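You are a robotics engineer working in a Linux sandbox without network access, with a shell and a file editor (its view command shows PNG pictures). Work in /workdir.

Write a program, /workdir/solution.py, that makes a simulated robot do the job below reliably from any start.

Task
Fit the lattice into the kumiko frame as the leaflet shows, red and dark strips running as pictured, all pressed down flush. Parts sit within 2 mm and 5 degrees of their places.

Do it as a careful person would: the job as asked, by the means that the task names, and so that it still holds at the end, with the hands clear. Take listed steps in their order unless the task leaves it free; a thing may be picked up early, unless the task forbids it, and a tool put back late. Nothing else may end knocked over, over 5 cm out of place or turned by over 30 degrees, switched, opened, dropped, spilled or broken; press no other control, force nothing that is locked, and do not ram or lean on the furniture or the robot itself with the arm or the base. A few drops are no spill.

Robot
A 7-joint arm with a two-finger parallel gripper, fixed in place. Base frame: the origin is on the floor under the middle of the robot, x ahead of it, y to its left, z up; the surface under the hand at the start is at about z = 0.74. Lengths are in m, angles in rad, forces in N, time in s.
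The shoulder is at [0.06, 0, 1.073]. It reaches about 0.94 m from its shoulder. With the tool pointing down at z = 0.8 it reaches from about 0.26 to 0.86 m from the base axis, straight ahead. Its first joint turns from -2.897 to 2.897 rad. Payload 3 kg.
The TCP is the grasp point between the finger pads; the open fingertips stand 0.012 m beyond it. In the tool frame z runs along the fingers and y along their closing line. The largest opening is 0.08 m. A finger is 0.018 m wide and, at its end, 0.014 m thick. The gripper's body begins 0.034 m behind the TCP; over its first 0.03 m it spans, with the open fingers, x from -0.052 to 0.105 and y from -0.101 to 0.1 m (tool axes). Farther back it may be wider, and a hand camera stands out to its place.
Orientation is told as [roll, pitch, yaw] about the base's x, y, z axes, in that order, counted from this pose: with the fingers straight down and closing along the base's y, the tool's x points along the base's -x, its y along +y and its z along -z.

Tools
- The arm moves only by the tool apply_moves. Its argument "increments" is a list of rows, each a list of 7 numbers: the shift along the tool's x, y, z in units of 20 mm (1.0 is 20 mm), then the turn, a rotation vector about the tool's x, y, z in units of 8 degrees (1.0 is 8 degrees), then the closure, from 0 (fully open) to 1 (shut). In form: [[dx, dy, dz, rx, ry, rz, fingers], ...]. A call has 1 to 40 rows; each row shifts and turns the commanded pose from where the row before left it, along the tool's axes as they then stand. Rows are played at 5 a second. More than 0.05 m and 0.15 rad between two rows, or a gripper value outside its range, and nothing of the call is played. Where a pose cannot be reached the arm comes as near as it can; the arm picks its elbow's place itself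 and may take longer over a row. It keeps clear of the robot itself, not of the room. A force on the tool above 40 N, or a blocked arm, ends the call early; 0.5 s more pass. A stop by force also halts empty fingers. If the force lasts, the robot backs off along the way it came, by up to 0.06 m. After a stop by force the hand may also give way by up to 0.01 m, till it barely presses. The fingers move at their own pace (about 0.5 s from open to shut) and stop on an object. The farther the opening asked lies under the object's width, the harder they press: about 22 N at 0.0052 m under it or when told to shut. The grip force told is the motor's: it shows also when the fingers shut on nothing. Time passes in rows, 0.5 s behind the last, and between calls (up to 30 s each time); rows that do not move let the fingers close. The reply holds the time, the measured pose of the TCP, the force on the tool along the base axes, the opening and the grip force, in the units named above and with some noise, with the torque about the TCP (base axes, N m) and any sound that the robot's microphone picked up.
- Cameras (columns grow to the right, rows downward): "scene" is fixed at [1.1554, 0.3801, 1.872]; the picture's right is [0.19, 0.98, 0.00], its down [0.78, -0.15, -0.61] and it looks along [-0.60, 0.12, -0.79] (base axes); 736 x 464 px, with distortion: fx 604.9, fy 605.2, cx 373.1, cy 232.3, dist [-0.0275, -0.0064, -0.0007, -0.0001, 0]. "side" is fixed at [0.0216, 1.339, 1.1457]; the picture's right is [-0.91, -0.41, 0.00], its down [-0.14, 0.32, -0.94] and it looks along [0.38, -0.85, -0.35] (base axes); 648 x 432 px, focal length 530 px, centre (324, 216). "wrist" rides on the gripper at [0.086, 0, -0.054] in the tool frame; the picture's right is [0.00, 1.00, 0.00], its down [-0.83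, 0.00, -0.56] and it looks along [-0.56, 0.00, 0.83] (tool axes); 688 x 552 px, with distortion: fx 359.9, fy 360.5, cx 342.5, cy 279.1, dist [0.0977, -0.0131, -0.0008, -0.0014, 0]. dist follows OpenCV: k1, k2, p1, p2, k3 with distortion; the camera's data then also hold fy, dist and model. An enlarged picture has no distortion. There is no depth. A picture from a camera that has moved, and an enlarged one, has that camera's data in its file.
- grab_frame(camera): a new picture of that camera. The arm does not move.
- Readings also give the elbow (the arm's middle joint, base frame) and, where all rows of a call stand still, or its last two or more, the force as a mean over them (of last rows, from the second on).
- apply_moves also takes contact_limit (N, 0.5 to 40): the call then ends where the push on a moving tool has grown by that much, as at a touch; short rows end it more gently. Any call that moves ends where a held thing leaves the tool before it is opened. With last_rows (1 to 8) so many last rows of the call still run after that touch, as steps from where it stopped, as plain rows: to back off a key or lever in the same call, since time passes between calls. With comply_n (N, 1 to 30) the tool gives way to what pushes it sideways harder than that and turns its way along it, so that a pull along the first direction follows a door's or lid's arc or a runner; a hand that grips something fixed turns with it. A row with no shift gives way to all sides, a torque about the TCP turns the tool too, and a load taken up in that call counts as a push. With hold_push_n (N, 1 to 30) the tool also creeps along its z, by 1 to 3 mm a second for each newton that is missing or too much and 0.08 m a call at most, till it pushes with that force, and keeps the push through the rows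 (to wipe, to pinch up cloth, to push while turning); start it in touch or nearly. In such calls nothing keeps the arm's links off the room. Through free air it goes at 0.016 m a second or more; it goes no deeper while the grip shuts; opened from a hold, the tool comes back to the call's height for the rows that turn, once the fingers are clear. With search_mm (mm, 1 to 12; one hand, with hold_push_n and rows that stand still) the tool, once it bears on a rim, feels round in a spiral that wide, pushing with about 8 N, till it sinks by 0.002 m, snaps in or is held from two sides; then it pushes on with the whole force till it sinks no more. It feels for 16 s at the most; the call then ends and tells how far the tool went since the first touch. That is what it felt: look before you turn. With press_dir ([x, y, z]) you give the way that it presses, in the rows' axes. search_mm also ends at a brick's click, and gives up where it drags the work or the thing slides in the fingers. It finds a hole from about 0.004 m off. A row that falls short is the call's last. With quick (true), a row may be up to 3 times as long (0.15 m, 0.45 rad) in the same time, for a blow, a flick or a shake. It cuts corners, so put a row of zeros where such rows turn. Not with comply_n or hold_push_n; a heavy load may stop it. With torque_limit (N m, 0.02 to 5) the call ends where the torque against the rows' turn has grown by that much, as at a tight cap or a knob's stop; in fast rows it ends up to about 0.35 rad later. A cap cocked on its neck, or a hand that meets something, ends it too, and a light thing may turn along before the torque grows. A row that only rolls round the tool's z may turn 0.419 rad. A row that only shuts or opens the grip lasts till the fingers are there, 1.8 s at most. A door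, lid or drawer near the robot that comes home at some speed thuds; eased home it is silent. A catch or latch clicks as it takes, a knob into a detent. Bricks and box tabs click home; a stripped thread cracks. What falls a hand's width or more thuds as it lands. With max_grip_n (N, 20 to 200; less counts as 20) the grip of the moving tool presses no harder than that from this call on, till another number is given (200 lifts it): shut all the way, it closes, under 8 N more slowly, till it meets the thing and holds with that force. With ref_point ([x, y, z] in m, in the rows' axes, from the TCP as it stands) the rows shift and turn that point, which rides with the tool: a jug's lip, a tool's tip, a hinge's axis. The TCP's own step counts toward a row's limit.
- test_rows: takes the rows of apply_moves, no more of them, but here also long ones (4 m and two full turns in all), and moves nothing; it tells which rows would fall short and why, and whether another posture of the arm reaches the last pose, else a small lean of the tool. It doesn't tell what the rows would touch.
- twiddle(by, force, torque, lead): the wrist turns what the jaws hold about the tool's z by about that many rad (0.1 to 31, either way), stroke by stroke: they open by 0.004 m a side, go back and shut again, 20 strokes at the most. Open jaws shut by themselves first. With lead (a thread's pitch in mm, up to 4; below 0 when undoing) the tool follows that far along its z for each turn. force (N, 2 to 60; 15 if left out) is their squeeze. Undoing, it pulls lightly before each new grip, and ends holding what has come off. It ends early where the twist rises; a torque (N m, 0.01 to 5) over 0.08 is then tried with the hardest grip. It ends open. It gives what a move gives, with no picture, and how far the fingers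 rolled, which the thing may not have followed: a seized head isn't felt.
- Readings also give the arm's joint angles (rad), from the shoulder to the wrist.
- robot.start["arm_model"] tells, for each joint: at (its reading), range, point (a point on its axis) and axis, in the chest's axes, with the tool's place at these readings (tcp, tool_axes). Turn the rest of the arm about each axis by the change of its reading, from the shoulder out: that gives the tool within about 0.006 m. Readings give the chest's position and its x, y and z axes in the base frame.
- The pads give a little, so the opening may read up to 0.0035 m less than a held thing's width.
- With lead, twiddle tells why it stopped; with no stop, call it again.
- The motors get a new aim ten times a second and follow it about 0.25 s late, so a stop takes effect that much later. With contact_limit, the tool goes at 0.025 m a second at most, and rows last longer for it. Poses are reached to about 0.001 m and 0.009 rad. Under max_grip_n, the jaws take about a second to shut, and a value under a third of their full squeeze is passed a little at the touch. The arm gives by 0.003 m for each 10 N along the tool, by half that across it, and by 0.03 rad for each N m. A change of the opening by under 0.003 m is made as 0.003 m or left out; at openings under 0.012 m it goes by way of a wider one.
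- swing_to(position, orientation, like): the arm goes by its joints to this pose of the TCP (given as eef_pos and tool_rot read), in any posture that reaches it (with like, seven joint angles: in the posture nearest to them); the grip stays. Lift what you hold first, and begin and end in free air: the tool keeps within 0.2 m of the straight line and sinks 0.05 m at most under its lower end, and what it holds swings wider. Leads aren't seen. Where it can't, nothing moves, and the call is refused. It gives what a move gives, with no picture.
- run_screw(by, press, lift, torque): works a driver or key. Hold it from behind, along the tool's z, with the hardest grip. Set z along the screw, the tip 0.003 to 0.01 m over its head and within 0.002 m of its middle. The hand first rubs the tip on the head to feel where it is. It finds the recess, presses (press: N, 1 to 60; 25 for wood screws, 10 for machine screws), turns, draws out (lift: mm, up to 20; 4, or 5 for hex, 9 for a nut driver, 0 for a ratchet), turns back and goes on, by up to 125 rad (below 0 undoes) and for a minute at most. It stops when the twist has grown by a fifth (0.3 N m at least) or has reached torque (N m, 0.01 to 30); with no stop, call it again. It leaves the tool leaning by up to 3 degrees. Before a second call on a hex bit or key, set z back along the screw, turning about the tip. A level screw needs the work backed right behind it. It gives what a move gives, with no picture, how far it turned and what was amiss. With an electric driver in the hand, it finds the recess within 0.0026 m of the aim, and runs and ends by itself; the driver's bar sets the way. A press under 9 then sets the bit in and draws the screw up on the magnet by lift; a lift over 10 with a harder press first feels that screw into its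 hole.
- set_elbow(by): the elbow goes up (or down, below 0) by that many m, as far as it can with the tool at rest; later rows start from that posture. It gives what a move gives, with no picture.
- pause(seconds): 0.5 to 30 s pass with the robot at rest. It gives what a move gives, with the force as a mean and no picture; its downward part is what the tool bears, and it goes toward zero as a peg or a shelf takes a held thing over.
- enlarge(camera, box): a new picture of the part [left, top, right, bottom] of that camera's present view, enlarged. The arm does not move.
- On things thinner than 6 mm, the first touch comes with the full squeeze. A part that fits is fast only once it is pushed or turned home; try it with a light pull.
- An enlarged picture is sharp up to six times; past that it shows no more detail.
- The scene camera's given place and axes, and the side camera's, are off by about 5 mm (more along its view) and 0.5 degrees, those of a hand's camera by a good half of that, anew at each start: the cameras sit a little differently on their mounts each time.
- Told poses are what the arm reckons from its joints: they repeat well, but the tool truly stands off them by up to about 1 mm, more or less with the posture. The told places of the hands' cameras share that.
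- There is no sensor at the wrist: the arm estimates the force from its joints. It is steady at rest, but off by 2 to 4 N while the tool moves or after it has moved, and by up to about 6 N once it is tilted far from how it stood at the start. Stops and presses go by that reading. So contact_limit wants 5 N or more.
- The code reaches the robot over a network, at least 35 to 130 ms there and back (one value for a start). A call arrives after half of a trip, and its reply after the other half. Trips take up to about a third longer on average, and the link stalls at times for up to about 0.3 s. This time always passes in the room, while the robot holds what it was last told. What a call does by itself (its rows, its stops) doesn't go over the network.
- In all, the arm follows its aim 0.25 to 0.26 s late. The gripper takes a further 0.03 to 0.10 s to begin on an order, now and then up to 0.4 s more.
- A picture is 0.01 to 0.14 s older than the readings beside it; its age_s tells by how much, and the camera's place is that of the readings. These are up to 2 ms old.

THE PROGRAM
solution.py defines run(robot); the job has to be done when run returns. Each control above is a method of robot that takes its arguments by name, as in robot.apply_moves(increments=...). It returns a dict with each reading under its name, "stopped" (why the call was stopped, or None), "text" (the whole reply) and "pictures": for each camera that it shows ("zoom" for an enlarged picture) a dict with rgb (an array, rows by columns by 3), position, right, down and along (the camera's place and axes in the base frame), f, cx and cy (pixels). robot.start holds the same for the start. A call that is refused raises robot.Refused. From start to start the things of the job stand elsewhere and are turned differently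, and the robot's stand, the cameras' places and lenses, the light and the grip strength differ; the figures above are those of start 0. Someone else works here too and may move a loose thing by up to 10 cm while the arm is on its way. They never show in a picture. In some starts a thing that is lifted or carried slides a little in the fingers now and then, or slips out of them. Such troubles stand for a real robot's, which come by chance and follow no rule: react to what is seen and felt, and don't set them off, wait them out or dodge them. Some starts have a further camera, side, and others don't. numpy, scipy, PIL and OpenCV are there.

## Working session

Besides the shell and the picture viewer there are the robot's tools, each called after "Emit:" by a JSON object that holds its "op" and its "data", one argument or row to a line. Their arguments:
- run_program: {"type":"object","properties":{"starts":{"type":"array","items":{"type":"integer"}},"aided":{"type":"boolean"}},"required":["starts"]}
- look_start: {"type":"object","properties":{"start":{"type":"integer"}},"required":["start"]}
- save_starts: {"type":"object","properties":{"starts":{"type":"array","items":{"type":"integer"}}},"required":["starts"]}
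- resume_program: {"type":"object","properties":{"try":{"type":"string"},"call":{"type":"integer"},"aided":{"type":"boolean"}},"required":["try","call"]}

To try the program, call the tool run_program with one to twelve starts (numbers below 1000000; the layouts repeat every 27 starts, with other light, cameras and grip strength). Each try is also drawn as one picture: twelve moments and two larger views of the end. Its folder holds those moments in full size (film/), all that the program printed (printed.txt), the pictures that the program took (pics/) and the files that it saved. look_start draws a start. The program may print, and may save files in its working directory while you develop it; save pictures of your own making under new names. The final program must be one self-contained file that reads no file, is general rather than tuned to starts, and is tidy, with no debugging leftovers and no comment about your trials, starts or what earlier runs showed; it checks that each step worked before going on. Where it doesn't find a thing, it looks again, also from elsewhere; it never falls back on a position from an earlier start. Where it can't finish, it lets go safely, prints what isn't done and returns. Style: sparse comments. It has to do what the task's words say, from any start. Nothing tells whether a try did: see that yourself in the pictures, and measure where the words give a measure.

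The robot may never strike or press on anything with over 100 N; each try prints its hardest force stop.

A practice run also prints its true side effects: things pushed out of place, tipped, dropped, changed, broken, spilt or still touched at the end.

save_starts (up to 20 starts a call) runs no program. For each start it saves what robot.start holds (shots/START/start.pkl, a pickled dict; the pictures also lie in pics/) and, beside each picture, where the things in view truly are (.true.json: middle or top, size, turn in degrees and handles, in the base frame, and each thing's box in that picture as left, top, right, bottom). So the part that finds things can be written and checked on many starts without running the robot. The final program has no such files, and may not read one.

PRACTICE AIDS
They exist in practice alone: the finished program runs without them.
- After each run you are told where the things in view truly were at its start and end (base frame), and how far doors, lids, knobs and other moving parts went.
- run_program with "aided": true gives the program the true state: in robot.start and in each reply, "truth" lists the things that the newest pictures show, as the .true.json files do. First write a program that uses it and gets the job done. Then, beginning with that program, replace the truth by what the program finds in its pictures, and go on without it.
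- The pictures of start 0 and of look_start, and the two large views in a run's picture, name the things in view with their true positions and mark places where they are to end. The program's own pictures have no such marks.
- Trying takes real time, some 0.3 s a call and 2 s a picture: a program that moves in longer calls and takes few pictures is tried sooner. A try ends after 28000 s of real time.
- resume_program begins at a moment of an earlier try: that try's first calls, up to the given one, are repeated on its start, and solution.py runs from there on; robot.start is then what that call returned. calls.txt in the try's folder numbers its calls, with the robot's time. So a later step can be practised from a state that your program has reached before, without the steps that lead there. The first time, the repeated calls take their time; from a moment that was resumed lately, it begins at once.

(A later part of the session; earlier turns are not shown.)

```bash
cd /workdir/dev; cat m1_base.py m2_view.py m3_arm.py
```

```text
"""Fits the kumiko lattice into its frame.

Kit axes: origin in the middle of the frame's top, u along the long bars, v toward the leaflet.
Part axes: x along the part, y through its thickness, z up as it sits in the finished panel.
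"""
import copy
import itertools
from collections import namedtuple

import cv2
import numpy as np
from scipy.spatial.transform import Rotation

MM = 1e-3
DEG = np.pi / 180
X, Y, Z = np.eye(3)

Kind = namedtuple("Kind", "name colour length thick point notches notch_side count")
LONG = Kind("long bar", "pale", 186 * MM, 6 * MM, 0, (-28 * MM, 28 * MM), 1, 2)
SHORT = Kind("short bar", "pale", 172 * MM, 6 * MM, 0, (-28 * MM, 28 * MM), -1, 2)
RED = Kind("red strip", "red", 70 * MM, 5 * MM, 2.5 * MM, (0,), 1, 5)
DARK = Kind("dark strip", "dark", 70 * MM, 5 * MM, 2.5 * MM, (0,), -1, 5)
KINDS = (LONG, SHORT, RED, DARK)
HEIGHT = 15 * MM
PLAY = 0.15 * MM
ROUNDING = 0.12 * MM

FRAME_HALF = np.array([105, 97]) * MM
OPENING_HALF = 81 * MM
BAR_AT = 28 * MM
MAT_HALF = np.array([400, 160]) * MM
MAT_SHIFT = 10 * MM
MAT_Z = -18 * MM
TABLE_Z = -27 * MM
MAT_HUE = np.array([-0.22, 0.18])
PALENESS = np.array([-1, 0.4, -0.05])
LABEL = np.array([[-397, -146], [-285, -116]]) * MM
ROUGH_TOP = 0.74 - TABLE_Z
LEAFLET_HALF = 210 * MM
LEAFLET_SLOPE = 306 * MM
LEAFLET_LEAN = 30 * DEG


class Trouble(Exception):
    """A step did not work out."""


def turn(vector):
    return Rotation.from_rotvec(vector).as_matrix()


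def turn_of(matrix):
    return Rotation.from_matrix(matrix).as_rotvec()


def unit(v):
    return v / np.linalg.norm(v, axis=-1, keepdims=True)


def wrap(angle):
    return (angle + np.pi) % (2 * np.pi) - np.pi


class Pose:
    def __init__(self, p=(0, 0, 0), R=None):
        self.p = np.array(p, float)
        self.R = np.eye(3) if R is None else R

    def __matmul__(self, other):
        return Pose(self.p + self.R @ other.p, self.R @ other.R)

    def inverse(self):
        return Pose(-self.R.T @ self.p, self.R.T)

    def out(self, points):
        return np.asarray(points) @ self.R.T + self.p

    def into(self, points):
        return (np.asarray(points) - self.p) @ self.R

    def shifted(self, by):
        return Pose(self.p + by, self.R)

    def nudged(self, step):
        """Shifted by step[:3] and turned by step[3:], both in its own axes."""
        return self @ Pose(step[:3], turn(step[3:6]))

    @property
    def yaw(self):
        return np.arctan2(self.R[1, 0], self.R[0, 0])


def level(p, yaw):
    return Pose(p, turn(Z * yaw))


def distance(a, b):
    """A shift and a turn in one number, with a radian as 0.1 m."""
    return np.linalg.norm(a.p - b.p) + 0.1 * np.linalg.norm(turn_of(a.R.T @ b.R))
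BOX_GRID = np.array(list(itertools.product(np.linspace(-1, 1, 7), repeat=3)))


class View:
    """A picture with its camera; mount corrects the camera's told place, gains its colour cast."""

    def __init__(self, picture, mount=None, gains=1):
        self.rgb = np.ascontiguousarray(picture["rgb"])
        self.size = np.array(self.rgb.shape[1::-1])
        axes = np.stack([picture["right"], picture["down"], picture["along"]], 1)
        self.told = Pose(picture["position"], Rotation.from_matrix(axes).as_matrix())
        self.pose = self.told if mount is None else self.told.nudged(mount)
        self.f = np.array([picture["f"], picture.get("fy", picture["f"])])
        self.centre = np.array([picture["cx"], picture["cy"]])
        self.dist = picture.get("dist")
        self.smooth = cv2.GaussianBlur((self.rgb * gains).astype(np.float32), (0, 0), 0.7)
        self.hidden = np.zeros(self.rgb.shape[:2], np.uint8)
        self.white = np.percentile(hues(self.smooth[::4, ::4])[..., 2], 90)

    def project(self, points, pose=None):
        local = (pose or self.pose).into(points)
        xy = local[..., :2] / np.maximum(local[..., 2:], 1e-3)
        xy = np.clip(xy, -2, 2)
        if self.dist is not None:
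            k1, k2, p1, p2, k3 = self.dist
            x, y = xy[..., 0], xy[..., 1]
            r = np.minimum(x * x + y * y, 2.5)
            gain = 1 + r * (k1 + r * (k2 + r * k3))
            xy = np.stack([x * gain + 2 * p1 * x * y + p2 * (r + 2 * x * x),
                           y * gain + p1 * (r + 2 * y * y) + 2 * p2 * x * y], -1)
        return xy * self.f + self.centre

    def covered(self, boxes, margin=0.0):
        """The pixels that the boxes cover."""
        mask = np.zeros(self.rgb.shape[:2], np.uint8)
        for pose, half in boxes:
            points = pose.out(BOX_GRID * (half + margin))
            local = self.pose.into(points)
            ahead = local[:, 2] > 0.01
            if ahead.any():
                flat = (local[ahead, :2] / local[ahead, 2:]).astype(np.float32)
                ring = points[ahead][cv2.convexHull(flat, returnPoints=False)[:, 0]]
                ring = np.linspace(ring, np.roll(ring, -1, 0), 16, axis=1).reshape(-1, 3)
                cv2.fillPoly(mask, [np.round(self.project(ring) * 8).astype(np.int32)], 255, shift=3)
        return mask > 0

    def hide(self, boxes, margin=0.0):
        self.hidden[self.covered(boxes, margin)] = 255

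    def shows(self, pixels):
        inside = np.all((pixels >= 2) & (pixels <= self.size - 3), -1)
        return inside & (sample(self.hidden, pixels) == 0)

    def pixel_size(self, points):
        return self.pose.into(points)[..., 2] / self.f[0]


def sample(image, pixels):
    shape = pixels.shape[:-1]
    count = int(np.prod(shape))
    grid = np.zeros((count // 256 + 1, 256, 2), np.float32)
    grid.reshape(-1, 2)[:count] = pixels.reshape(-1, 2)
    values = cv2.remap(image, grid, None, cv2.INTER_LINEAR, borderMode=cv2.BORDER_REPLICATE)
    return values.reshape((-1,) + image.shape[2:])[:count].reshape(shape + image.shape[2:])


def plane_grid(pose, us, vs):
    u, v = np.meshgrid(us, vs)
    return pose.out(np.stack([u, v, 0 * u], -1))


def hues(rgb):
    """Log ratios red/green and green/blue, and log brightness."""
    r, g, b = np.moveaxis(np.log(rgb + 4.0), -1, 0)
    return np.stack([r - g, g - b, g], -1)


def balancing_gains(view, around, half):
    """Colour gains that give the mat, the greenest thing on the table, its usual hue."""
    steps = np.linspace(-half, half, 150)
    pixels = view.project(plane_grid(Pose([around[0], around[1], ROUGH_TOP + MAT_Z]), steps, steps))
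    own = hues(sample(view.smooth, pixels))[view.shows(pixels)]
    own = own[own[:, 2] > np.log(45)]
    if len(own) < 100:
        return np.ones(3)
    mat = own[own[:, 0] < np.percentile(own[:, 0], 4) + 0.07]
    rg, gb = np.clip(np.median(mat[:, :2], 0) - MAT_HUE, -0.13, 0.13)
    return np.exp([-rg, 0, gb])


def find_kit(view, around, half):
    """Rough pose of the frame, known by white paper in oak on the green mat; None if not in view."""
    cell = 3 * MM
    steps = np.arange(-half, half, cell)
    grid = plane_grid(Pose([around[0], around[1], ROUGH_TOP - 8 * MM]), steps, steps)
    pixels = view.project(grid)
    seen = view.shows(pixels)
    rg, gb, light = np.moveaxis(hues(sample(view.smooth, pixels)), -1, 0)
    green = seen & (rg < -0.12) & (gb > 0)
    white = seen & (light > np.log(130)) & (rg > -0.15) & (rg + gb < 0.3)
    oak = seen & (rg > 0.02) & (rg + gb > 0.33)
    reach = np.arange(-0.41, 0.411, cell)
    x, y = np.meshgrid(reach, reach)
    best, found = 0, None
    for yaw in np.arange(0, 180, 3) * DEG:
        u = x * np.cos(yaw) + y * np.sin(yaw)
        v = y * np.cos(yaw) - x * np.sin(yaw)
        box = lambda a, b: (abs(u) < a) & (abs(v) < b)
        zones = ((white, box(0.072, 0.072)), (oak, box(*FRAME_HALF) & ~box(0.083, 0.083)),
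                 (green, box(0.15, 0.14) & ~box(0.118, 0.11)), (green, box(*MAT_HALF) & ~box(0.15, 1)))
        shares = [cv2.filter2D(mask.astype(np.float32), -1, zone.astype(np.float32) / zone.sum(),
                               borderType=cv2.BORDER_CONSTANT) for mask, zone in zones]
        score = np.prod(shares[:3], 0) * (0.3 + shares[3])
        at = np.unravel_index(score.argmax(), score.shape)
        if score[at] > best:
            best, found = score[at], level([*grid[at][:2], ROUGH_TOP], yaw)
    return found if best > 0.4 else None


DOWN = np.diag([-1.0, 1.0, -1.0])
SHOULDER = np.array([0.06, 0, 1.073])
UPPER_ARM, FOREARM, WRIST_BACK, WRIST_ASIDE = 0.3266, 0.3928, 0.207, 0.088
FOREARM_BEND = 12.1 * DEG
WIND_MIDDLE, WIND_EASY, WIND_RANGE = 0.785, 2.6, 2.74
STEP = np.array([MM] * 3 + [0.5 * DEG] * 3)
TIGHT = STEP * (0.15, 0.15, 0.6, 0.45, 0.45, 0.17)
LOOSE = STEP * 0.7
FULL_GAP = 80 * MM
TIP = 12 * MM
FINGER_HALF = 9 * MM
CAMERA = Pose([0.086, 0, -0.054], turn(Y * -34 * DEG) @ turn(Z * 90 * DEG))


def hand(p, yaw, pitch=0.0, roll=0.0):
    """Hand pose; the camera looks toward yaw, and straight down at a pitch of 34 degrees."""
    return Pose(p, turn(Z * yaw) @ turn(Y * pitch) @ turn(X * roll) @ DOWN)


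def swung(pose, step):
    """Shifted by step[:3] and turned by step[3:], both in the base's axes."""
    return Pose(pose.p + step[:3], turn(step[3:]) @ pose.R)


def backed(pose, by):
    return pose @ Pose(-by * Z)


def bearing(p):
    return np.arctan2(p[1] - SHOULDER[1], p[0] - SHOULDER[0])


def lean_and_heading(pose):
    """Splits a hand pose; the heading is unwrapped the way the last joint has to go."""
    axis = np.cross(-Z, pose.R[:, 2])
    size = np.linalg.norm(axis)
    lean = axis * np.arctan2(size, -pose.R[2, 2]) / max(size, 1e-12)
    middle = bearing(pose.p) + WIND_MIDDLE
    return lean, middle + wrap(Pose(R=turn(-lean) @ pose.R @ DOWN).yaw - middle)


def heading(pose):
    return lean_and_heading(pose)[1]


def glide(a, b, stride=0.04):
    """Evenly spaced hand poses after a, up to b."""
    (lean_a, yaw_a), (lean_b, yaw_b) = lean_and_heading(a), lean_and_heading(b)
    swing = abs(yaw_b - yaw_a) + np.linalg.norm(lean_b - lean_a)
    count = int(max(np.linalg.norm(b.p - a.p) / stride, swing / min(0.14, 8 * stride))) + 1
    return [Pose(a.p + t * (b.p - a.p), turn(lean_a + t * (lean_b - lean_a))
                 @ turn(Z * (yaw_a + t * (yaw_b - yaw_a))) @ DOWN)
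            for t in np.arange(1, count + 1) / count]


def posture(pose):
    """Elbow, wrist, the reach to spare and whether the wrist is clear of its dead point, with the elbow up."""
    axis = pose.R[:, 2]
    flange = pose.p - WRIST_BACK * axis
    forward = unit((flange - SHOULDER) * (1, 1, 0))
    for _ in range(4):
        wrist = flange - WRIST_ASIDE * unit(forward - (forward @ axis) * axis)
        span = np.linalg.norm(wrist - SHOULDER)
        out = (wrist - SHOULDER) / span
        up = unit(Z - out[2] * out)
        left = np.cross(up, out)
        ahead = min((span ** 2 + UPPER_ARM ** 2 - FOREARM ** 2) / (2 * span), UPPER_ARM)
        elbow = SHOULDER + ahead * out + np.sqrt(max(UPPER_ARM ** 2 - ahead ** 2, 0)) * up
        forward = turn(left * FOREARM_BEND) @ unit(wrist - elbow)
        bend = np.cross(forward, axis) @ left
        if bend < 0.1:
            break
    return elbow, wrist, UPPER_ARM + FOREARM - span, bend > 0.12 or (bend > -0.2 and abs(axis @ left) < 0.1)


def overwound(pose, wrist):
    """By how much the last joint would pass its limit with the elbow up; the arm then drops its elbow."""
    axis, ahead = pose.R[:, 2], -pose.R[:, 0]
    link = pose.p - WRIST_BACK * axis - wrist
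    rough = heading(pose) - bearing(pose.p)
    wind = rough + wrap(np.arctan2(np.cross(ahead, link) @ axis, ahead @ link) - rough)
    return max(abs(wind - WIND_MIDDLE) - WIND_EASY, 0)


def spare_reach(pose):
    """Below zero where the arm is too short, too folded, wound too far or too straight in the wrist."""
    if abs(heading(pose) - bearing(pose.p) - WIND_MIDDLE) > WIND_RANGE:
        return -1.0
    _, wrist, spare, supple = posture(pose)
    return spare if spare < 0.46 and supple and overwound(pose, wrist) < 0.65 else -1.0


class Boxes:
    def __init__(self, boxes):
        self.p = np.array([pose.p for pose, _ in boxes])
        self.R = np.array([pose.R for pose, _ in boxes])
        self.half = np.array([half for _, half in boxes])

    def gaps(self, pose, others):
        """Separation, below zero for an overlap, of each box (carried by pose) from each of the others."""
        n, m = len(self.p), len(others.p)
        mine, theirs = pose.R @ self.R, others.R
        a, b = mine.transpose(0, 2, 1)[:, None], theirs.transpose(0, 2, 1)[None]
        crossed = np.cross(a[:, :, :, None], b[:, :, None] + 1e-7 * np.array([1, 2, 3])).reshape(n, m, 9, 3)
        axes = np.concatenate([np.broadcast_to(a, (n, m, 3, 3)), np.broadcast_to(b, (n, m, 3, 3)), unit(crossed)], 2)
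        apart = abs(axes @ (others.p - pose.out(self.p)[:, None])[..., None])
        apart -= abs(axes @ mine[:, None]) @ self.half[:, None, :, None]
        apart -= abs(axes @ theirs[None]) @ others.half[None, :, :, None]
        return apart.max((2, 3))

    def distances(self, points):
        local = np.einsum("nmi,mij->nmj", points[:, None] - self.p, self.R)
        return np.linalg.norm(np.maximum(abs(local) - self.half, 0), axis=-1)


def block(low, high, pose=Pose()):
    low, high = np.array(low, float), np.array(high, float)
    return pose @ Pose((low + high) / 2), abs(high - low) / 2


def finger_blocks(gap, girth=0.0):
    """Boxes around the fingers; girth widens them above their very tips."""
    sizes = [(FINGER_HALF, 0.014, -0.008, TIP), (0.0105, 0.027, -0.036, -0.008)]
    if girth:
        sizes.append((FINGER_HALF + girth, 0.014 + girth, -0.008, TIP - girth))
    return [block((-wide, side * gap / 2, low), (wide, side * (gap / 2 + thick), high))
            for wide, thick, low, high in sizes for side in (-1, 1)]


HAND_BLOCKS = [block((-0.034, -0.102, -0.11), (0.034, 0.102, -0.034)),
               block((-0.035, -0.105, -0.16), (0.035, 0, -0.11)),
               block((-0.053, -0.045, -0.14), (0, 0.045, -0.034)),
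               block((0, -0.03, -0.1), (0.113, 0.03, -0.042))]


def arm_balls(pose):
    """Centres and radii of balls around the wrist, the forearm, which bulges to the left, and the elbow."""
    elbow, wrist, *_ = posture(pose)
    axis = pose.R[:, 2]
    left = unit(np.cross(Z, wrist - SHOULDER))
    back = turn(left * FOREARM_BEND) @ (elbow - wrist)
    bulge = unit(np.cross(-back, axis) + 0.1 * left)
    centres = [pose.p - length * axis for length in (0.13, 0.19, 0.24)]
    centres += [wrist + t * back + s * bulge for t in (0, 0.17, 0.35) for s in (0, 0.04, 0.08)]
    centres += [wrist + t * back for t in (0.55, 0.7, 0.85)]
    centres += [elbow + t * (wrist + 0.7 * back - elbow) + s * left for t in (0.4, 0) for s in (-0.06, 0, 0.06)]
    return np.array(centres), np.r_[[0.052] * 3, [0.058] * 15, [0.064 + 0.13 * overwound(pose, wrist)] * 3]


class Arm:
    """Keeps the commanded pose, from which the rows count, and the latest readings."""

    def __init__(self, robot):
        self.robot = robot
        self.mount, self.gains = np.zeros(6), np.ones(3)
        self.read(robot.start)
        self.aim = self.tcp
        self.opening = min(self.gap, FULL_GAP)

    def read(self, reply):
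        self.tcp = Pose(reply["eef_pos"], Rotation.from_euler("xyz", reply["tool_rot"]).as_matrix() @ DOWN)
        self.elbow = np.array(reply["elbow"])
        self.gap = reply["finger_gap"]
        self.stopped = reply.get("stopped")

    def rows(self, poses):
        rows, last = [], self.aim
        for pose in poses:
            step = last.inverse() @ pose
            rows.append([float(x) for x in (*step.p / 0.02, *turn_of(step.R) / (8 * DEG), 1 - self.opening / FULL_GAP)])
            last = pose
        return rows

    def play(self, poses, **options):
        """Runs through the poses; False if the robot stopped on the way."""
        for first in range(0, len(poses), 40):
            chunk = poses[first:first + 40]
            self.read(self.robot.apply_moves(increments=self.rows(chunk), **options))
            self.aim = self.tcp if self.stopped else chunk[-1]
            if self.stopped:
                return False
        return True

    def go(self, *goals, stride=0.04, rest=0, **options):
        poses = [self.aim]
        for goal in goals:
            poses += glide(poses[-1], goal, stride)
        return self.play(poses[1:] + poses[-1:] * rest, **options)

    def settle(self, goal, tolerance=TIGHT, tries=25):
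        """Comes closer to goal than the arm's smallest step: each axis that is off goes out and back."""
        self.go(goal, stride=0.01, rest=1)
        for count in range(tries):
            miss = np.r_[self.tcp.p - goal.p, turn_of(self.tcp.R @ goal.R.T)]
            off = abs(miss) > tolerance * (1 + count / tries)
            if not off.any():
                break
            known = np.clip(miss, -STEP / 2, STEP / 2)
            self.aim = swung(self.aim, (miss - 0.75 * known) * off)
            away = off * STEP * (2.2 + count * 0.618 % 1) * np.r_[-np.sign(miss[:2]), 1, 0.7, 0.7, 1]
            self.play([swung(goal, away), goal, goal])

    def raise_elbow(self):
        """The elbow drifts aside as the hand turns; this brings it back over the arm."""
        elbow, wrist, *_ = posture(self.tcp)
        out = unit(wrist - SHOULDER)
        aside = (self.elbow - SHOULDER) @ unit(np.cross(Z, out))
        if abs(aside) > 0.006 + 0.13 * np.linalg.norm(np.cross(elbow - SHOULDER, out)):
            self.read(self.robot.set_elbow(by=0.3))

    def grip(self, opening):
        self.opening = float(np.clip(opening, 0, FULL_GAP))
        self.play([self.aim] * 2)

    def picture(self, around=None, margin=0.0):
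        """A wrist picture, enlarged to the given points if there are any."""
        if around is None:
            picture = self.robot.grab_frame(camera="wrist")["pictures"]["wrist"]
        else:
            lens = View(self.robot.start["pictures"]["wrist"])
            camera = (self.tcp @ CAMERA).nudged(self.mount)
            pixels = lens.project(around, camera)
            pad = margin / camera.into(around)[:, 2].min() * lens.f[0]
            low, high = np.maximum(pixels.min(0) - pad, 0), np.minimum(pixels.max(0) + pad, lens.size)
            half = lens.size / 2 * np.clip(((high - low) / lens.size).max(), 1 / 6, 1)
            middle = np.clip((low + high) / 2, half, lens.size - half)
            box = [int(x) for x in (*middle - half, *middle + half)]
            picture = self.robot.enlarge(camera="wrist", box=box)["pictures"]["zoom"]
        return self.framed(picture)

    def framed(self, picture):
        view = View(picture, self.mount, self.gains)
        view.tcp = self.tcp
        view.hide([(self.tcp @ pose, half) for pose, half in finger_blocks(self.gap)], 1.5 * MM)
        return view
```

```bash
cd /workdir/dev; cat m6_room.py m7_grasp.py m8_hold.py
```

```text
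def whiteness(rgb):
    rg, gb, light = np.moveaxis(hues(rgb), -1, 0)
    return (rg > -0.17) & (rg + gb < 0.3) & (light > np.log(70))


def leaflet_face(foot):
    return foot @ Pose(R=turn(X * (90 * DEG - LEAFLET_LEAN)))


def leaflet_foot(kit):
    return kit @ Pose([0, MAT_SHIFT + MAT_HALF[1] + 0.018, TABLE_Z])


def share_white(views, points):
    """For each row of points, the share of their sightings that is white."""
    white, seen = 0, 0
    for view in views:
        pixels = view.project(points)
        shown = view.shows(pixels)
        white = white + (whiteness(sample(view.smooth, pixels)) & shown).sum(-1)
        seen = seen + shown.sum(-1)
    return white / (seen + 10)


def face_leaflet(views, kit):
    """The kit, turned so that v points to the leaflet."""
    def score(pose):
        sheet = plane_grid(leaflet_face(leaflet_foot(pose)), np.linspace(-0.19, 0.19, 30), np.linspace(0.02, 0.29, 20))
        return sum(share_white([view], sheet.reshape(-1, 3)) for view in views)

    return max((kit, kit @ level((0, 0, 0), np.pi)), key=score)


def find_leaflet(views, foot):
    """Refines the leaflet's place by its white border."""
    def border(inset):
        side = np.linspace(0.01, LEAFLET_SLOPE - 0.01, 20)
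        lines = [np.c_[0 * side + s * (LEAFLET_HALF - inset), side, 0 * side] for s in (-1, 1)]
        across = np.linspace(-0.2, 0.2, 40)
        return np.concatenate(lines + [np.c_[across, 0 * across + inset, 0 * across]])

    for shift, swing, count in ((0.12, 0.2, 8), (0.02, 0.04, 4), (0.006, 0.012, 3)):
        steps = np.linspace(-1, 1, 2 * count + 1)
        options = [foot @ level((a * shift, b * shift, 0), c * swing) for a, b, c in itertools.product(steps, repeat=3)]
        inner, outer = (np.array([leaflet_face(o).out(points) for o in options])
                        for points in (border(s * max(shift / count, 4 * MM)) for s in (1, -1)))
        foot = options[np.argmax(share_white(views, inner) - share_white(views, outer))]
    return foot


HAND = Boxes(HAND_BLOCKS)


def margins(pose, carried, obstacles):
    """Room to spare for the fingers with what they carry, then the hand, then the arm."""
    yield carried.gaps(pose, obstacles).min()
    yield HAND.gaps(pose, obstacles).min() - 3 * MM
    centres, radii = arm_balls(pose)
    yield (obstacles.distances(centres).min(1) - radii).min() - 6 * MM


def clear(pose, carried, obstacles, need):
    return all(margin >= least for margin, least in zip(margins(pose, carried, obstacles), np.broadcast_to(need, 3)))


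class Room:
    """What is known to stand where, and how the hand gets around it."""

    def __init__(self, arm):
        self.arm = arm
        self.kit = self.leaflet = None
        self.loose, self.fitted = [], []

    def fixtures(self):
        rim = FRAME_HALF + 0.011
        boxes = [block((-2, -2, TABLE_Z - 0.2), (2, 2, TABLE_Z), self.kit),
                 block((*-MAT_HALF, TABLE_Z), (*MAT_HALF, MAT_Z), self.kit @ Pose(Y * MAT_SHIFT)),
                 block((-LEAFLET_HALF - 0.004, -0.002, -0.006), (LEAFLET_HALF + 0.004, LEAFLET_SLOPE + 0.004, 0.003),
                       leaflet_face(self.leaflet)),
                 block((-LEAFLET_HALF, 0.14, 0), (LEAFLET_HALF, 0.2, 0.24), self.leaflet),
                 block((*-FRAME_HALF, MAT_Z), (*FRAME_HALF, -HEIGHT), self.kit)]
        for out, along, outer, _ in frame_sides():
            wide = along * (along[:2] @ FRAME_HALF)
            boxes.append(block(OPENING_HALF * out - wide + MAT_Z * Z, outer * out + wide, self.kit))
        for signs in itertools.product((-1, 1), repeat=2):
            boxes.append(block((*(rim - 0.05) * signs, MAT_Z), (*rim * signs, -9 * MM), self.kit))
        return boxes

    def obstacles(self, but=None):
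        return Boxes(self.fixtures() + [part.box for part in self.loose + self.fitted if part is not but])

    def travel(self, goal, load=None, stride=0.04, rest=0):
        """Goes to goal by a low, free way; load is the held part's box in the hand's axes."""
        arm, obstacles = self.arm, self.obstacles()
        carried = Boxes(finger_blocks(max(arm.gap, arm.opening)) + ([load] if load else []))
        at_start, at_goal = (np.array(list(margins(end, carried, obstacles))) - np.array([0.5, 1, 3]) * MM for end in (arm.aim, goal))
        reach = min(spare_reach(arm.aim), 0) - 1 * MM

        def raised(pose, height):
            return pose.shifted(Z * max(self.kit.p[2] + height - pose.p[2], 0))

        def upright(pose):
            return hand(pose.p, heading(pose))

        def drawn_in(pose):
            u, v, z = self.kit.into(pose.p)
            p = self.kit.out([u, min(v, -0.02), z])
            out = (p - SHOULDER) * (1, 1, 0)
            return Pose(p - out * max(1 - 0.68 / np.linalg.norm(out), 0), pose.R)

        def free(way, need):
            poses = [pose for a, b in zip(way, way[1:]) for pose in glide(a, b, 0.015)]
            return all(spare_reach(pose) > reach for pose in poses) and all(clear(pose, carried, obstacles, need) for pose in poses)

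        for wish, height in itertools.product(np.array([(6, 12, 30), (5, 5, 8), (2, 2, 0)]) * MM, (0.03, 0.06, 0.13, 0.2, 0.3)):
            a, b = raised(arm.aim, height), raised(goal, height)
            need = np.clip(np.minimum(at_start, at_goal), (0, 0, -6 * MM), wish)
            if not free([arm.aim, a], np.minimum(need, at_start)):
                continue
            for middle in ([], [drawn_in(a), drawn_in(b)], [upright(drawn_in(a)), upright(drawn_in(b))]):
                way = [a, *middle, b, goal]
                if free(way, need):
                    arm.raise_elbow()
                    way = [pose for last, pose in zip([arm.aim] + way, way) if distance(last, pose) > 1e-6]
                    if not arm.go(*way, stride=stride, rest=rest):
                        raise Trouble(f"stopped on the way: {arm.stopped}")
                    return arm.raise_elbow()
        raise Trouble("no free way for the hand")

    def viewpoint(self, eye, targets, spread):
        """A free hand pose with the camera near eye and all targets in view, clear of the fingers."""
        obstacles, fingers = self.obstacles(), Boxes(finger_blocks(FULL_GAP))
        now = heading(self.arm.aim)
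        options = []
        for pull, yaw, pitch in itertools.product((0, 0.04, 0.08, 0.14), now + np.arange(12) * 30 * DEG, (0, 12, 23, 34)):
            R = hand((0, 0, 0), yaw, pitch * DEG).R
            pose = Pose(eye - pull * unit((eye - SHOULDER) * (1, 1, 0)) - R @ CAMERA.p, R)
            x, y, z = (pose @ CAMERA).into(targets).T
            if np.all((abs(x) < 1.4 * spread * z) & (y > (-0.1 - spread) * z) & (y < min(spread - 0.1, 0.27) * z)):
                options.append((abs(heading(pose) - now) + 40 * pull + 0.01 * pitch, pose))
        for _, pose in sorted(options, key=lambda option: option[0]):
            if spare_reach(pose) > 0.012 and clear(pose, fingers, obstacles, (0.015, 0.02, 0.035)):
                return pose
        return None

    def view(self, eye, targets, spread=0.54):
        pose = self.viewpoint(eye, targets, spread)
        if pose is None:
            return []
        self.travel(pose, rest=1)
        return [self.arm.picture()]

    def locate(self):
        """Finds the kit and the leaflet, and how the wrist camera sits."""
        arm = self.arm
        arm.grip(FULL_GAP)
        arm.go(arm.aim.shifted(Z * max(1.08 - arm.aim.p[2], 0.005)))
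        picture = arm.robot.grab_frame(camera="scene")["pictures"]["scene"]
        scene = View(picture, gains=balancing_gains(View(picture), (0.5, 0.1), 0.75))
        hint = find_kit(scene, (0.5, 0.1), 0.75)
        spots = [] if hint is None else [hint.p]
        spots += [SHOULDER + 0.6 * turn(Z * a * DEG) @ X for a in (0, 40, -40, 80, -80)]
        for spot in spots:
            pose = hand((*spot[:2], 1.08), bearing(spot), 25 * DEG)
            arm.go(pose.shifted(0.03 * pose.R[:, 2] * (1, 1, 0)), rest=1)
            picture = arm.robot.grab_frame(camera="wrist")["pictures"]["wrist"]
            arm.gains = balancing_gains(View(picture), spot, 0.4)
            first = arm.framed(picture)
            kit = find_kit(first, spot, 0.4)
            if kit is not None:
                break
        else:
            raise Trouble("the frame is not in view")
        self.kit = face_leaflet([scene, first], kit)
        self.leaflet = leaflet_foot(self.kit)
        views = [first]
        for angle, pitch, height in ((-1, 0, 0.13), (0, 34, 0.14), (0.8, 0, 0.12), (2.6, 0, 0.13)):
            self.travel(hand(self.kit.p + Z * height, bearing(self.kit.p) + angle, pitch * DEG), rest=1)
            views.append(arm.picture())
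        self.kit, arm.mount, quality = calibrate(views, self.kit, 0.01)
        if quality < 0.6:
            raise Trouble("the frame's edges are not found")
        rise = self.feel_rim()
        print('rim', round(rise * 1e3, 2), quality, arm.mount * 1e3)  #D
        if abs(rise) < 3 * MM:
            self.kit, arm.mount, quality = calibrate(views, self.kit.shifted(Z * rise), 1e-6)
        print('   ', quality, arm.mount * 1e3)  #D
        for view in views:
            view.pose = view.told.nudged(arm.mount)
        return views

    def feel_rim(self):
        """By how much the frame's top is higher to the touch than in the pictures."""
        arm = self.arm
        spot = min((self.kit.out([side * 0.093, 0, TIP]) for side in (-1, 1)), key=lambda p: np.linalg.norm(p - SHOULDER))
        pose = hand(spot, bearing(spot) + WIND_MIDDLE)
        arm.opening = 0
        self.travel(pose.shifted(Z * 0.02), rest=2)
        arm.go(pose.shifted(-Z * 8 * MM), stride=0.002, contact_limit=12)
        rise = arm.tcp.p[2] - spot[2]
        arm.go(pose.shifted(Z * 0.03))
        return rise

    def sweep(self, side):
        """Views from above that cover the mat and its surroundings; side (1 or -1) picks one of two rounds."""
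        stops = [(0.42, 0.06), (0.3, -0.1), (0.17, 0.08), (0, -0.1), (-0.17, 0.08), (-0.3, -0.1), (-0.42, 0.06)]
        if self.kit.into(self.arm.aim.p)[0] < 0:
            stops.reverse()
        views = []
        for u, v in stops:
            views += self.view(self.kit.out([u, side * v, 0.3]), self.kit.out([0.95 * u, 0.5 * side * v, MAT_Z]), 0.2)
        return views

    def circle(self, part):
        """Three close views of the whole part."""
        along, views = turn(Z * part.pose.yaw), []
        ends = part.pose.out(np.array([-X, X]) * (part.half[0] + 0.012))
        for x, y in ((-0.02, -0.06), (0.05, 0), (-0.02, 0.06)):
            for height in (0.13, 0.17, 0.22) if part.kind.point else (0.19, 0.25, 0.3):
                view = self.view(part.pose.p + along @ (x, y, height), ends)
                views += view
                if view:
                    break
        return views

    def search(self, views, centre, half, strays):
        """The loose parts in the views; with strays, also bars that have fallen on the frame."""
        views = [self.prepare(view) for view in views]
        found = find_parts(views, self.kit, self.fitted, self.kit.into(centre), half)
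        if strays and len(self.fitted) < LONG.count + SHORT.count:
            _, mat, _, _, *frame = self.fixtures()
            bars = find_stray_bars(views, self.kit, self.fitted, [mat, *frame, *(part.box for part in self.fitted)], centre)
            found = bars + [part for part in found if not any(map(part.overlaps, bars))]
        return [part for part in found if not any(np.linalg.norm(part.pose.p - done.pose.p) < 3 * MM
                                                  and abs(part.pose.R[:, 0] @ done.pose.R[:, 0]) > 0.99 for done in self.fitted)]

    def prepare(self, view):
        """Marks what the leaflet hides and what stands out in a view."""
        _, mat, sheet, prop, panel, *oak = self.fixtures()
        view.hide([sheet, prop], 4 * MM)
        top = mat[0] @ Pose(Z * mat[1][2]), (mat[1] - 3 * MM) * (1, 1, 0)
        label = block((*LABEL[0], MAT_Z), (*LABEL[1], MAT_Z), self.kit)
        wood = view.covered(oak + [label] + [part.box for part in self.fitted], 1.5 * MM)
        view.hide([part.box for part in self.fitted if part.kind.point], 1 * MM)
        mark_foreground(view, view.covered([top]), ~view.covered([mat], 3 * MM), view.covered([panel]), wood)
        return view
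Pinch = namedtuple("Pinch", "pose gap held across roomy")
PAD = np.array([(x, 0, z) for x in np.linspace(-8.5, 8.5, 18) for z in np.linspace(-5.5, 11.5, 18)]) * MM
ENDS, FACES, EDGES = range(3)
SHUT = Boxes(finger_blocks(0))


def pad_contact(part, held, across):
    """Square millimetres of each pad that bear on a part held in this pose."""
    if across != ENDS:
        return np.all(abs(held.into(PAD)) <= part.half, 1).sum()
    band = part.half * (2, 0.4, 1)
    return 2 * min(np.all(abs(held.into(PAD + side * part.half[0] * Y)) <= band, 1).sum() for side in (-1, 1))


def pinch(part, obstacles, depth, across, side, offset=0.0, pitch=0.0, roll=0.0, twist=0.0):
    """A grip along one of the part's axes, or None; with roll or twist the closing fingers turn the part."""
    closing = side * part.pose.R[:, across]
    down = unit(closing[2] * closing - Z)
    along = np.cross(closing, down)
    swing = turn(Z * twist) @ turn(along * roll)
    R = swing @ np.stack([along, closing, down], 1) @ turn(Y * pitch)
    grip = part.pose.p + offset * (along + Z * (along @ part.pose.R[:, 0]) * part.pose.R[2, 0])
    toe = np.array([np.clip(-R[2, 0] * 0.08, -FINGER_HALF, FINGER_HALF), 0, TIP])
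    pose = Pose(grip + down * (depth - half_rise(part)) - R @ toe + 0.45 * toe[0] * along, R)
    if spare_reach(pose) < 1.5 * MM:
        return None
    width = (2 * part.half[across] + 2 * FINGER_HALF * np.sin(abs(twist))) / np.cos(twist) + HEIGHT * np.sin(abs(roll))
    turns = twist and across != ENDS
    after = part.pose if across == ENDS else Pose(grip + swing @ (part.pose.p - grip), swing @ part.pose.R)
    for roomy, spare, rise in itertools.product((True, False), (10 * MM, 5 * MM), np.array([0, 0.8, 1.6, 2.6, 4, 5.5]) * MM):
        raised, gap = pose.shifted(Z * rise), min(width + spare, FULL_GAP)
        held = raised.inverse() @ after
        if pad_contact(part, held, across) < 14:
            continue
        fingers, need = Boxes(finger_blocks(gap, roomy * 1.5 * MM)), np.array([0.6, 0.6 + 3 * roomy, 15 * roomy]) * MM
        if all(clear(step, fingers, obstacles, need) for step in (raised.shifted(Z * 0.7 * MM), backed(raised, 0.02))):
            swept = [Pose(grip, turn(Z * twist * t)) @ part.pose.shifted(-grip) for t in (0.33, 0.67, 1)]
            return None if turns and not slides_free(part, swept, obstacles) else Pinch(raised, gap, held, across, roomy)
    return None


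def slides_free(part, poses, obstacles):
    body = Boxes([(Pose(), part.half)])
    return all(body.gaps(pose.shifted(Z * 2.5 * MM), obstacles).min() > 0.5 * MM for pose in poses)


def square_pinches(part, obstacles):
    """Grips from straight above that suit for fitting; a bar's end comes to lie under the camera."""
    if part.tilt > 5 * DEG:
        return []
    offset = 0 if part.kind.point else part.half[0] - 0.075
    depth = 7.5 * MM if part.kind is DARK else 8.5 * MM
    options = [pinch(part, obstacles, depth, FACES, side, offset) for side in (1, -1)]
    return [p for p in options if p and p.roomy and p.held.p[2] < TIP - depth + HEIGHT / 2 + 1 * MM]


def flat_pinches(part, obstacles):
    """Grips from straight above across the middle of a part that lies flat."""
    if abs(part.pose.R[2, 1]) < np.cos(5 * DEG):
        return []
    options = [pinch(part, obstacles, part.kind.thick, EDGES, side) for side in (1, -1)]
    return [p for p in options if p and p.roomy and p.held.p[2] < TIP - part.half[1] + 1.2 * MM]


def any_pinches(part, obstacles, daring):
    """Grips, the plainest first; daring 0 keeps the hand near upright, 1 leans it far, 2 squeezes in, 3 twists."""
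    pitches = np.array([0, -8, 8, -15, 15, -20, 22, -24, 30, 35, 40, 46] if daring else [0, -15, 15]) * DEG
    rolls = np.array([0, -9, 9, -18, 18][:5 if daring else 3] if stands(part) else [0]) * DEG
    twists = np.array([0, -20, 20, -40, 40] if daring > 2 else [0]) * DEG
    offsets = np.linspace(-1, 1, 9 if daring and not part.kind.point else 5) * (part.half[0] - 0.014)
    options = list(itertools.product([FACES if stands(part) else EDGES], (1, -1), offsets, pitches, rolls, twists))
    if part.kind.point:
        offsets = np.array([0] if stands(part) else [0, -3, 3, -6, 6]) * MM
        options += itertools.product([ENDS], (1, -1), offsets, pitches, [0], twists / 4)

    def awkward(option):
        across, _, offset, pitch, roll, twist = option
        weight = 4 if across == ENDS else 1
        return 0.6 * (across == ENDS) + abs(pitch) + 2 * abs(roll) + weight * (8 * abs(offset) + 2 * abs(twist))

    tight = []
    for option in sorted(options, key=awkward):
        found = pinch(part, obstacles, 10.5 * MM if stands(part) else part.kind.thick, *option)
        if found:
            found.pose.dbg = option  #D
            if found.roomy:
                yield found
            else:
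                tight.append(found)
    if daring > 1:
        yield from tight


TIP_CORNERS = np.array([(x, y, TIP) for x in (-FINGER_HALF, FINGER_HALF) for y in (-0.014, 0.014)])
Shove = namedtuple("Shove", "start shift end on_top")


def can_move(start, shift, obstacles):
    path = [start.shifted(Z * 0.025)] + [start.shifted(t * shift) for t in (0, 0.33, 0.67, 1)]
    return all(spare_reach(step) > 1.5 * MM and clear(step, SHUT, obstacles, np.array([1, 3, 8]) * MM) for step in path)


def pushers(part, contact, way):
    """Poses of the shut fingers behind a point on the part."""
    body = Boxes([part.box])
    bottom = part.pose.p[2] + part.pose.R[2, 0] * part.pose.into(contact)[0] - half_rise(part)
    leans = [(0, 0), (-12, 0), (12, 0), (0, 12), (0, -12), (-20, 0), (22, 0), (0, 20), (0, -20), (32, 0)]
    for rise, (pitch, roll), quarter in itertools.product((1.5 * MM, 4 * MM)[:1 + stands(part)], leans, range(4)):
        R = hand((0, 0, 0), part.pose.yaw + quarter * 90 * DEG, pitch * DEG, roll * DEG).R
        corners = TIP_CORNERS @ R.T
        start = Pose(np.r_[contact[:2] - corners.mean(0)[:2], bottom + rise - corners[:, 2].min()], R)
        while SHUT.gaps(start, body).min() < 3 * MM:
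            start = start.shifted(-way * MM)
        yield start


def draggers(part, way):
    """Poses of the shut fingertips on top of the part, ahead of its middle."""
    ahead = part.pose.R[:, 0] @ way
    yaws = (0, 180, 90, 270) if stands(part) else (0, 180, 90, 270, 30, 150, -30, 210, 60, 120, -60)
    for lean, along, yaw in itertools.product((0, 12, 22, 30, 38), (0.35, 0.65), yaws):
        contact = part.pose.out(X * along * ahead * part.half[0]) + Z * half_rise(part)
        R = turn(Z * bearing(contact)) @ turn(Y * -lean * DEG) @ hand((0, 0, 0), yaw * DEG).R
        corners = TIP_CORNERS @ R.T
        yield Pose(contact - corners[corners[:, 2] < corners[:, 2].min() + 0.1 * MM].mean(0), R)


def possible_shoves(room, part):
    """Pushes and drags that the hand can make; a push beside the middle, by lever, turns the part."""
    obstacles, flat = room.obstacles(but=part), levelled(part, room.kit)
    along = turn(Z * flat.yaw) @ X
    moves = [(0, 0), (90, 0), (90, -0.75), (90, 0.75)] + [(15, 0), (-15, 0)] * (not stands(part))
    for far, (angle, lever), sign in itertools.product((0.025, 0.04, 0.06, 0.09), moves, (-1, 1)):
        way, arm = sign * turn(Z * angle * DEG) @ along, lever * part.half[0]
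        steps = far * np.linspace(0.25, 1, 4)
        poses = [flat.shifted(way * step) for step in steps]
        if lever:
            radius = np.copysign(np.hypot(arm, part.half[0]), arm)
            pivot = flat.p + (arm - radius) * along
            poses = [Pose(pivot, turn(Z * np.arctan(sign * step / radius))) @ flat.shifted(-pivot) for step in steps]
            if far > 0.55 * abs(radius):
                continue
        ground = floor_level(room.kit.into([flat.p, poses[-1].p]))
        if ground[1] < ground[0] or not slides_free(part, poses, obstacles):
            continue
        options = []
        if angle in (0, 90):
            contact = flat.p + arm * along - (angle == 0) * part.half[0] * way
            options += [Shove(start, way * (far + 3 * MM), poses[-1], False) for start in pushers(part, contact, way)]
        if not lever and (angle == 0 or not stands(part)):
            options += [Shove(start, way * far, poses[-1], True) for start in draggers(part, way)]
        yield from itertools.islice((shove for shove in options if can_move(shove.start, shove.shift, obstacles)), 1)


def shoves(room, part):
    """The pushes and drags after which the part can be gripped, those that lead to plain grips first."""
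    obstacles = room.obstacles(but=part)
    for daring, options in enumerate(itertools.tee(possible_shoves(room, part), 3)):
        yield from (shove for shove in options if any(any_pinches(Part(part.kind, shove.end), obstacles, daring)))
FINE = {kind: part_edges(kind, 0.7 * MM, True) for kind in KINDS}


def held_edges(part, camera):
    """Groups of a held part's edges that the camera sees past the fingers; both poses are in the hand's axes."""
    edges = FINE[part.kind]
    at, way = part.pose.out(edges.at), abs(unit(edges.step))
    facing = (np.einsum("nkj,nj->nk", edges.faces, unit(part.pose.into(camera.p) - edges.at)) > 0).any(1)
    ahead, on_top = at[:, 0] > 0.016, edges.at[:, 2] > HEIGHT / 2 - 0.3 * MM
    at_end, sparse = abs(edges.at[:, 0]) > part.half[0] - 3 * MM, np.arange(len(at)) % 3 == 0
    across = way[:, 1] > 0.5
    sides = sparse & ((way[:, 0] > 0.9) & (ahead | on_top & (at[:, 0] < -0.04)) | (way[:, 2] > 0.9) & at_end & ahead)
    foot = ahead & across & at_end & ~on_top
    tops = across & on_top & (ahead | (abs(edges.at[:, 1]) < 1.7 * MM))
    return [picked(edges, keep & facing) for keep in (sides, foot, tops)]


def unmasked(view):
    view = copy.copy(view)
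    view.hidden = 0 * view.hidden
    return view


def fit_held(views, part):
    """Where a part that rests level sits in the hand, and how well that fits the views."""
    tcp = views[0].tcp
    camera = tcp.inverse() @ views[0].pose
    bare = [unmasked(view) for view in views]
    best = Part(part.kind, part.pose, 0.0)
    for slid in (0, -4, 4, -8, 8, -12, 12):
        shifts = plane_grid(Pose(R=tcp.R), (slid + np.arange(-2.2, 2.3, 0.2)) * MM, np.arange(-2.4, 2.5, 0.2) * MM).reshape(-1, 3)
        options = []
        for roll in (0, -0.025, 0.025, -0.05, 0.05, -0.075, 0.075):
            rolled = Part(part.kind, part.pose @ Pose(R=turn(X * roll)))
            score = np.prod([support(bare, edges, tcp @ rolled.pose, shifts) for edges in held_edges(rolled, camera)], 0)
            options.append((score.max() * (1 - abs(roll)), rolled.pose.shifted(shifts[score.argmax()] @ tcp.R)))
        guess = Part(part.kind, max(options, key=lambda option: option[0])[1])
        sights = [Sight(view, edges, view.smooth) for edges in held_edges(guess, camera) for view in bare]
        pose, counts = fit_body(sights, tcp @ guess.pose, [0.0005, 0.0005, 0.0001, 0.015, 0.005, 0.002], np.array([0.5, 0.4, 0.4]) * MM)
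        quality = min(share(group) for group in np.split(counts, 3)) - 0.01 * abs(slid)
        if quality > best.quality:
            best = Part(part.kind, tcp.inverse() @ pose, quality)
        if best.quality > 0.65:
            break
    return best


def shows_fitted(view, part):
    """Whether the view shows the top of such a part in this pose."""
    edges = OUTLINES[part.kind]
    sights = [Sight(view, picked(edges, edges.at[:, 2] > HEIGHT / 2 - 0.3 * MM), view.smooth)]
    pose, counts = fit_body(sights, part.pose, [0.001, 0.001, 0.0003, 0.005, 0.005, 0.01], np.array([2, 1.3, 0.9, 0.7]) * MM)
    print('   shows', part.kind.name, counts, colour_of(Part(part.kind, pose), [view]), np.round(part.pose.into(pose.p) * 1e3, 1))  #D
    return share(counts) > 0.6 and colour_of(Part(part.kind, pose), [view]) == part.kind.colour


def fit_frame(views, kit, bars):
    sights = [Sight(view, frame_rim(bars), view.smooth) for view in views]
    kit, counts = fit_body(sights, kit, [0.002, 0.002, 0.001, 0.003, 0.003, 0.01], np.array([2.5, 1.8, 1, 0.7, 0.5]) * MM)
    return kit, share(counts)
```

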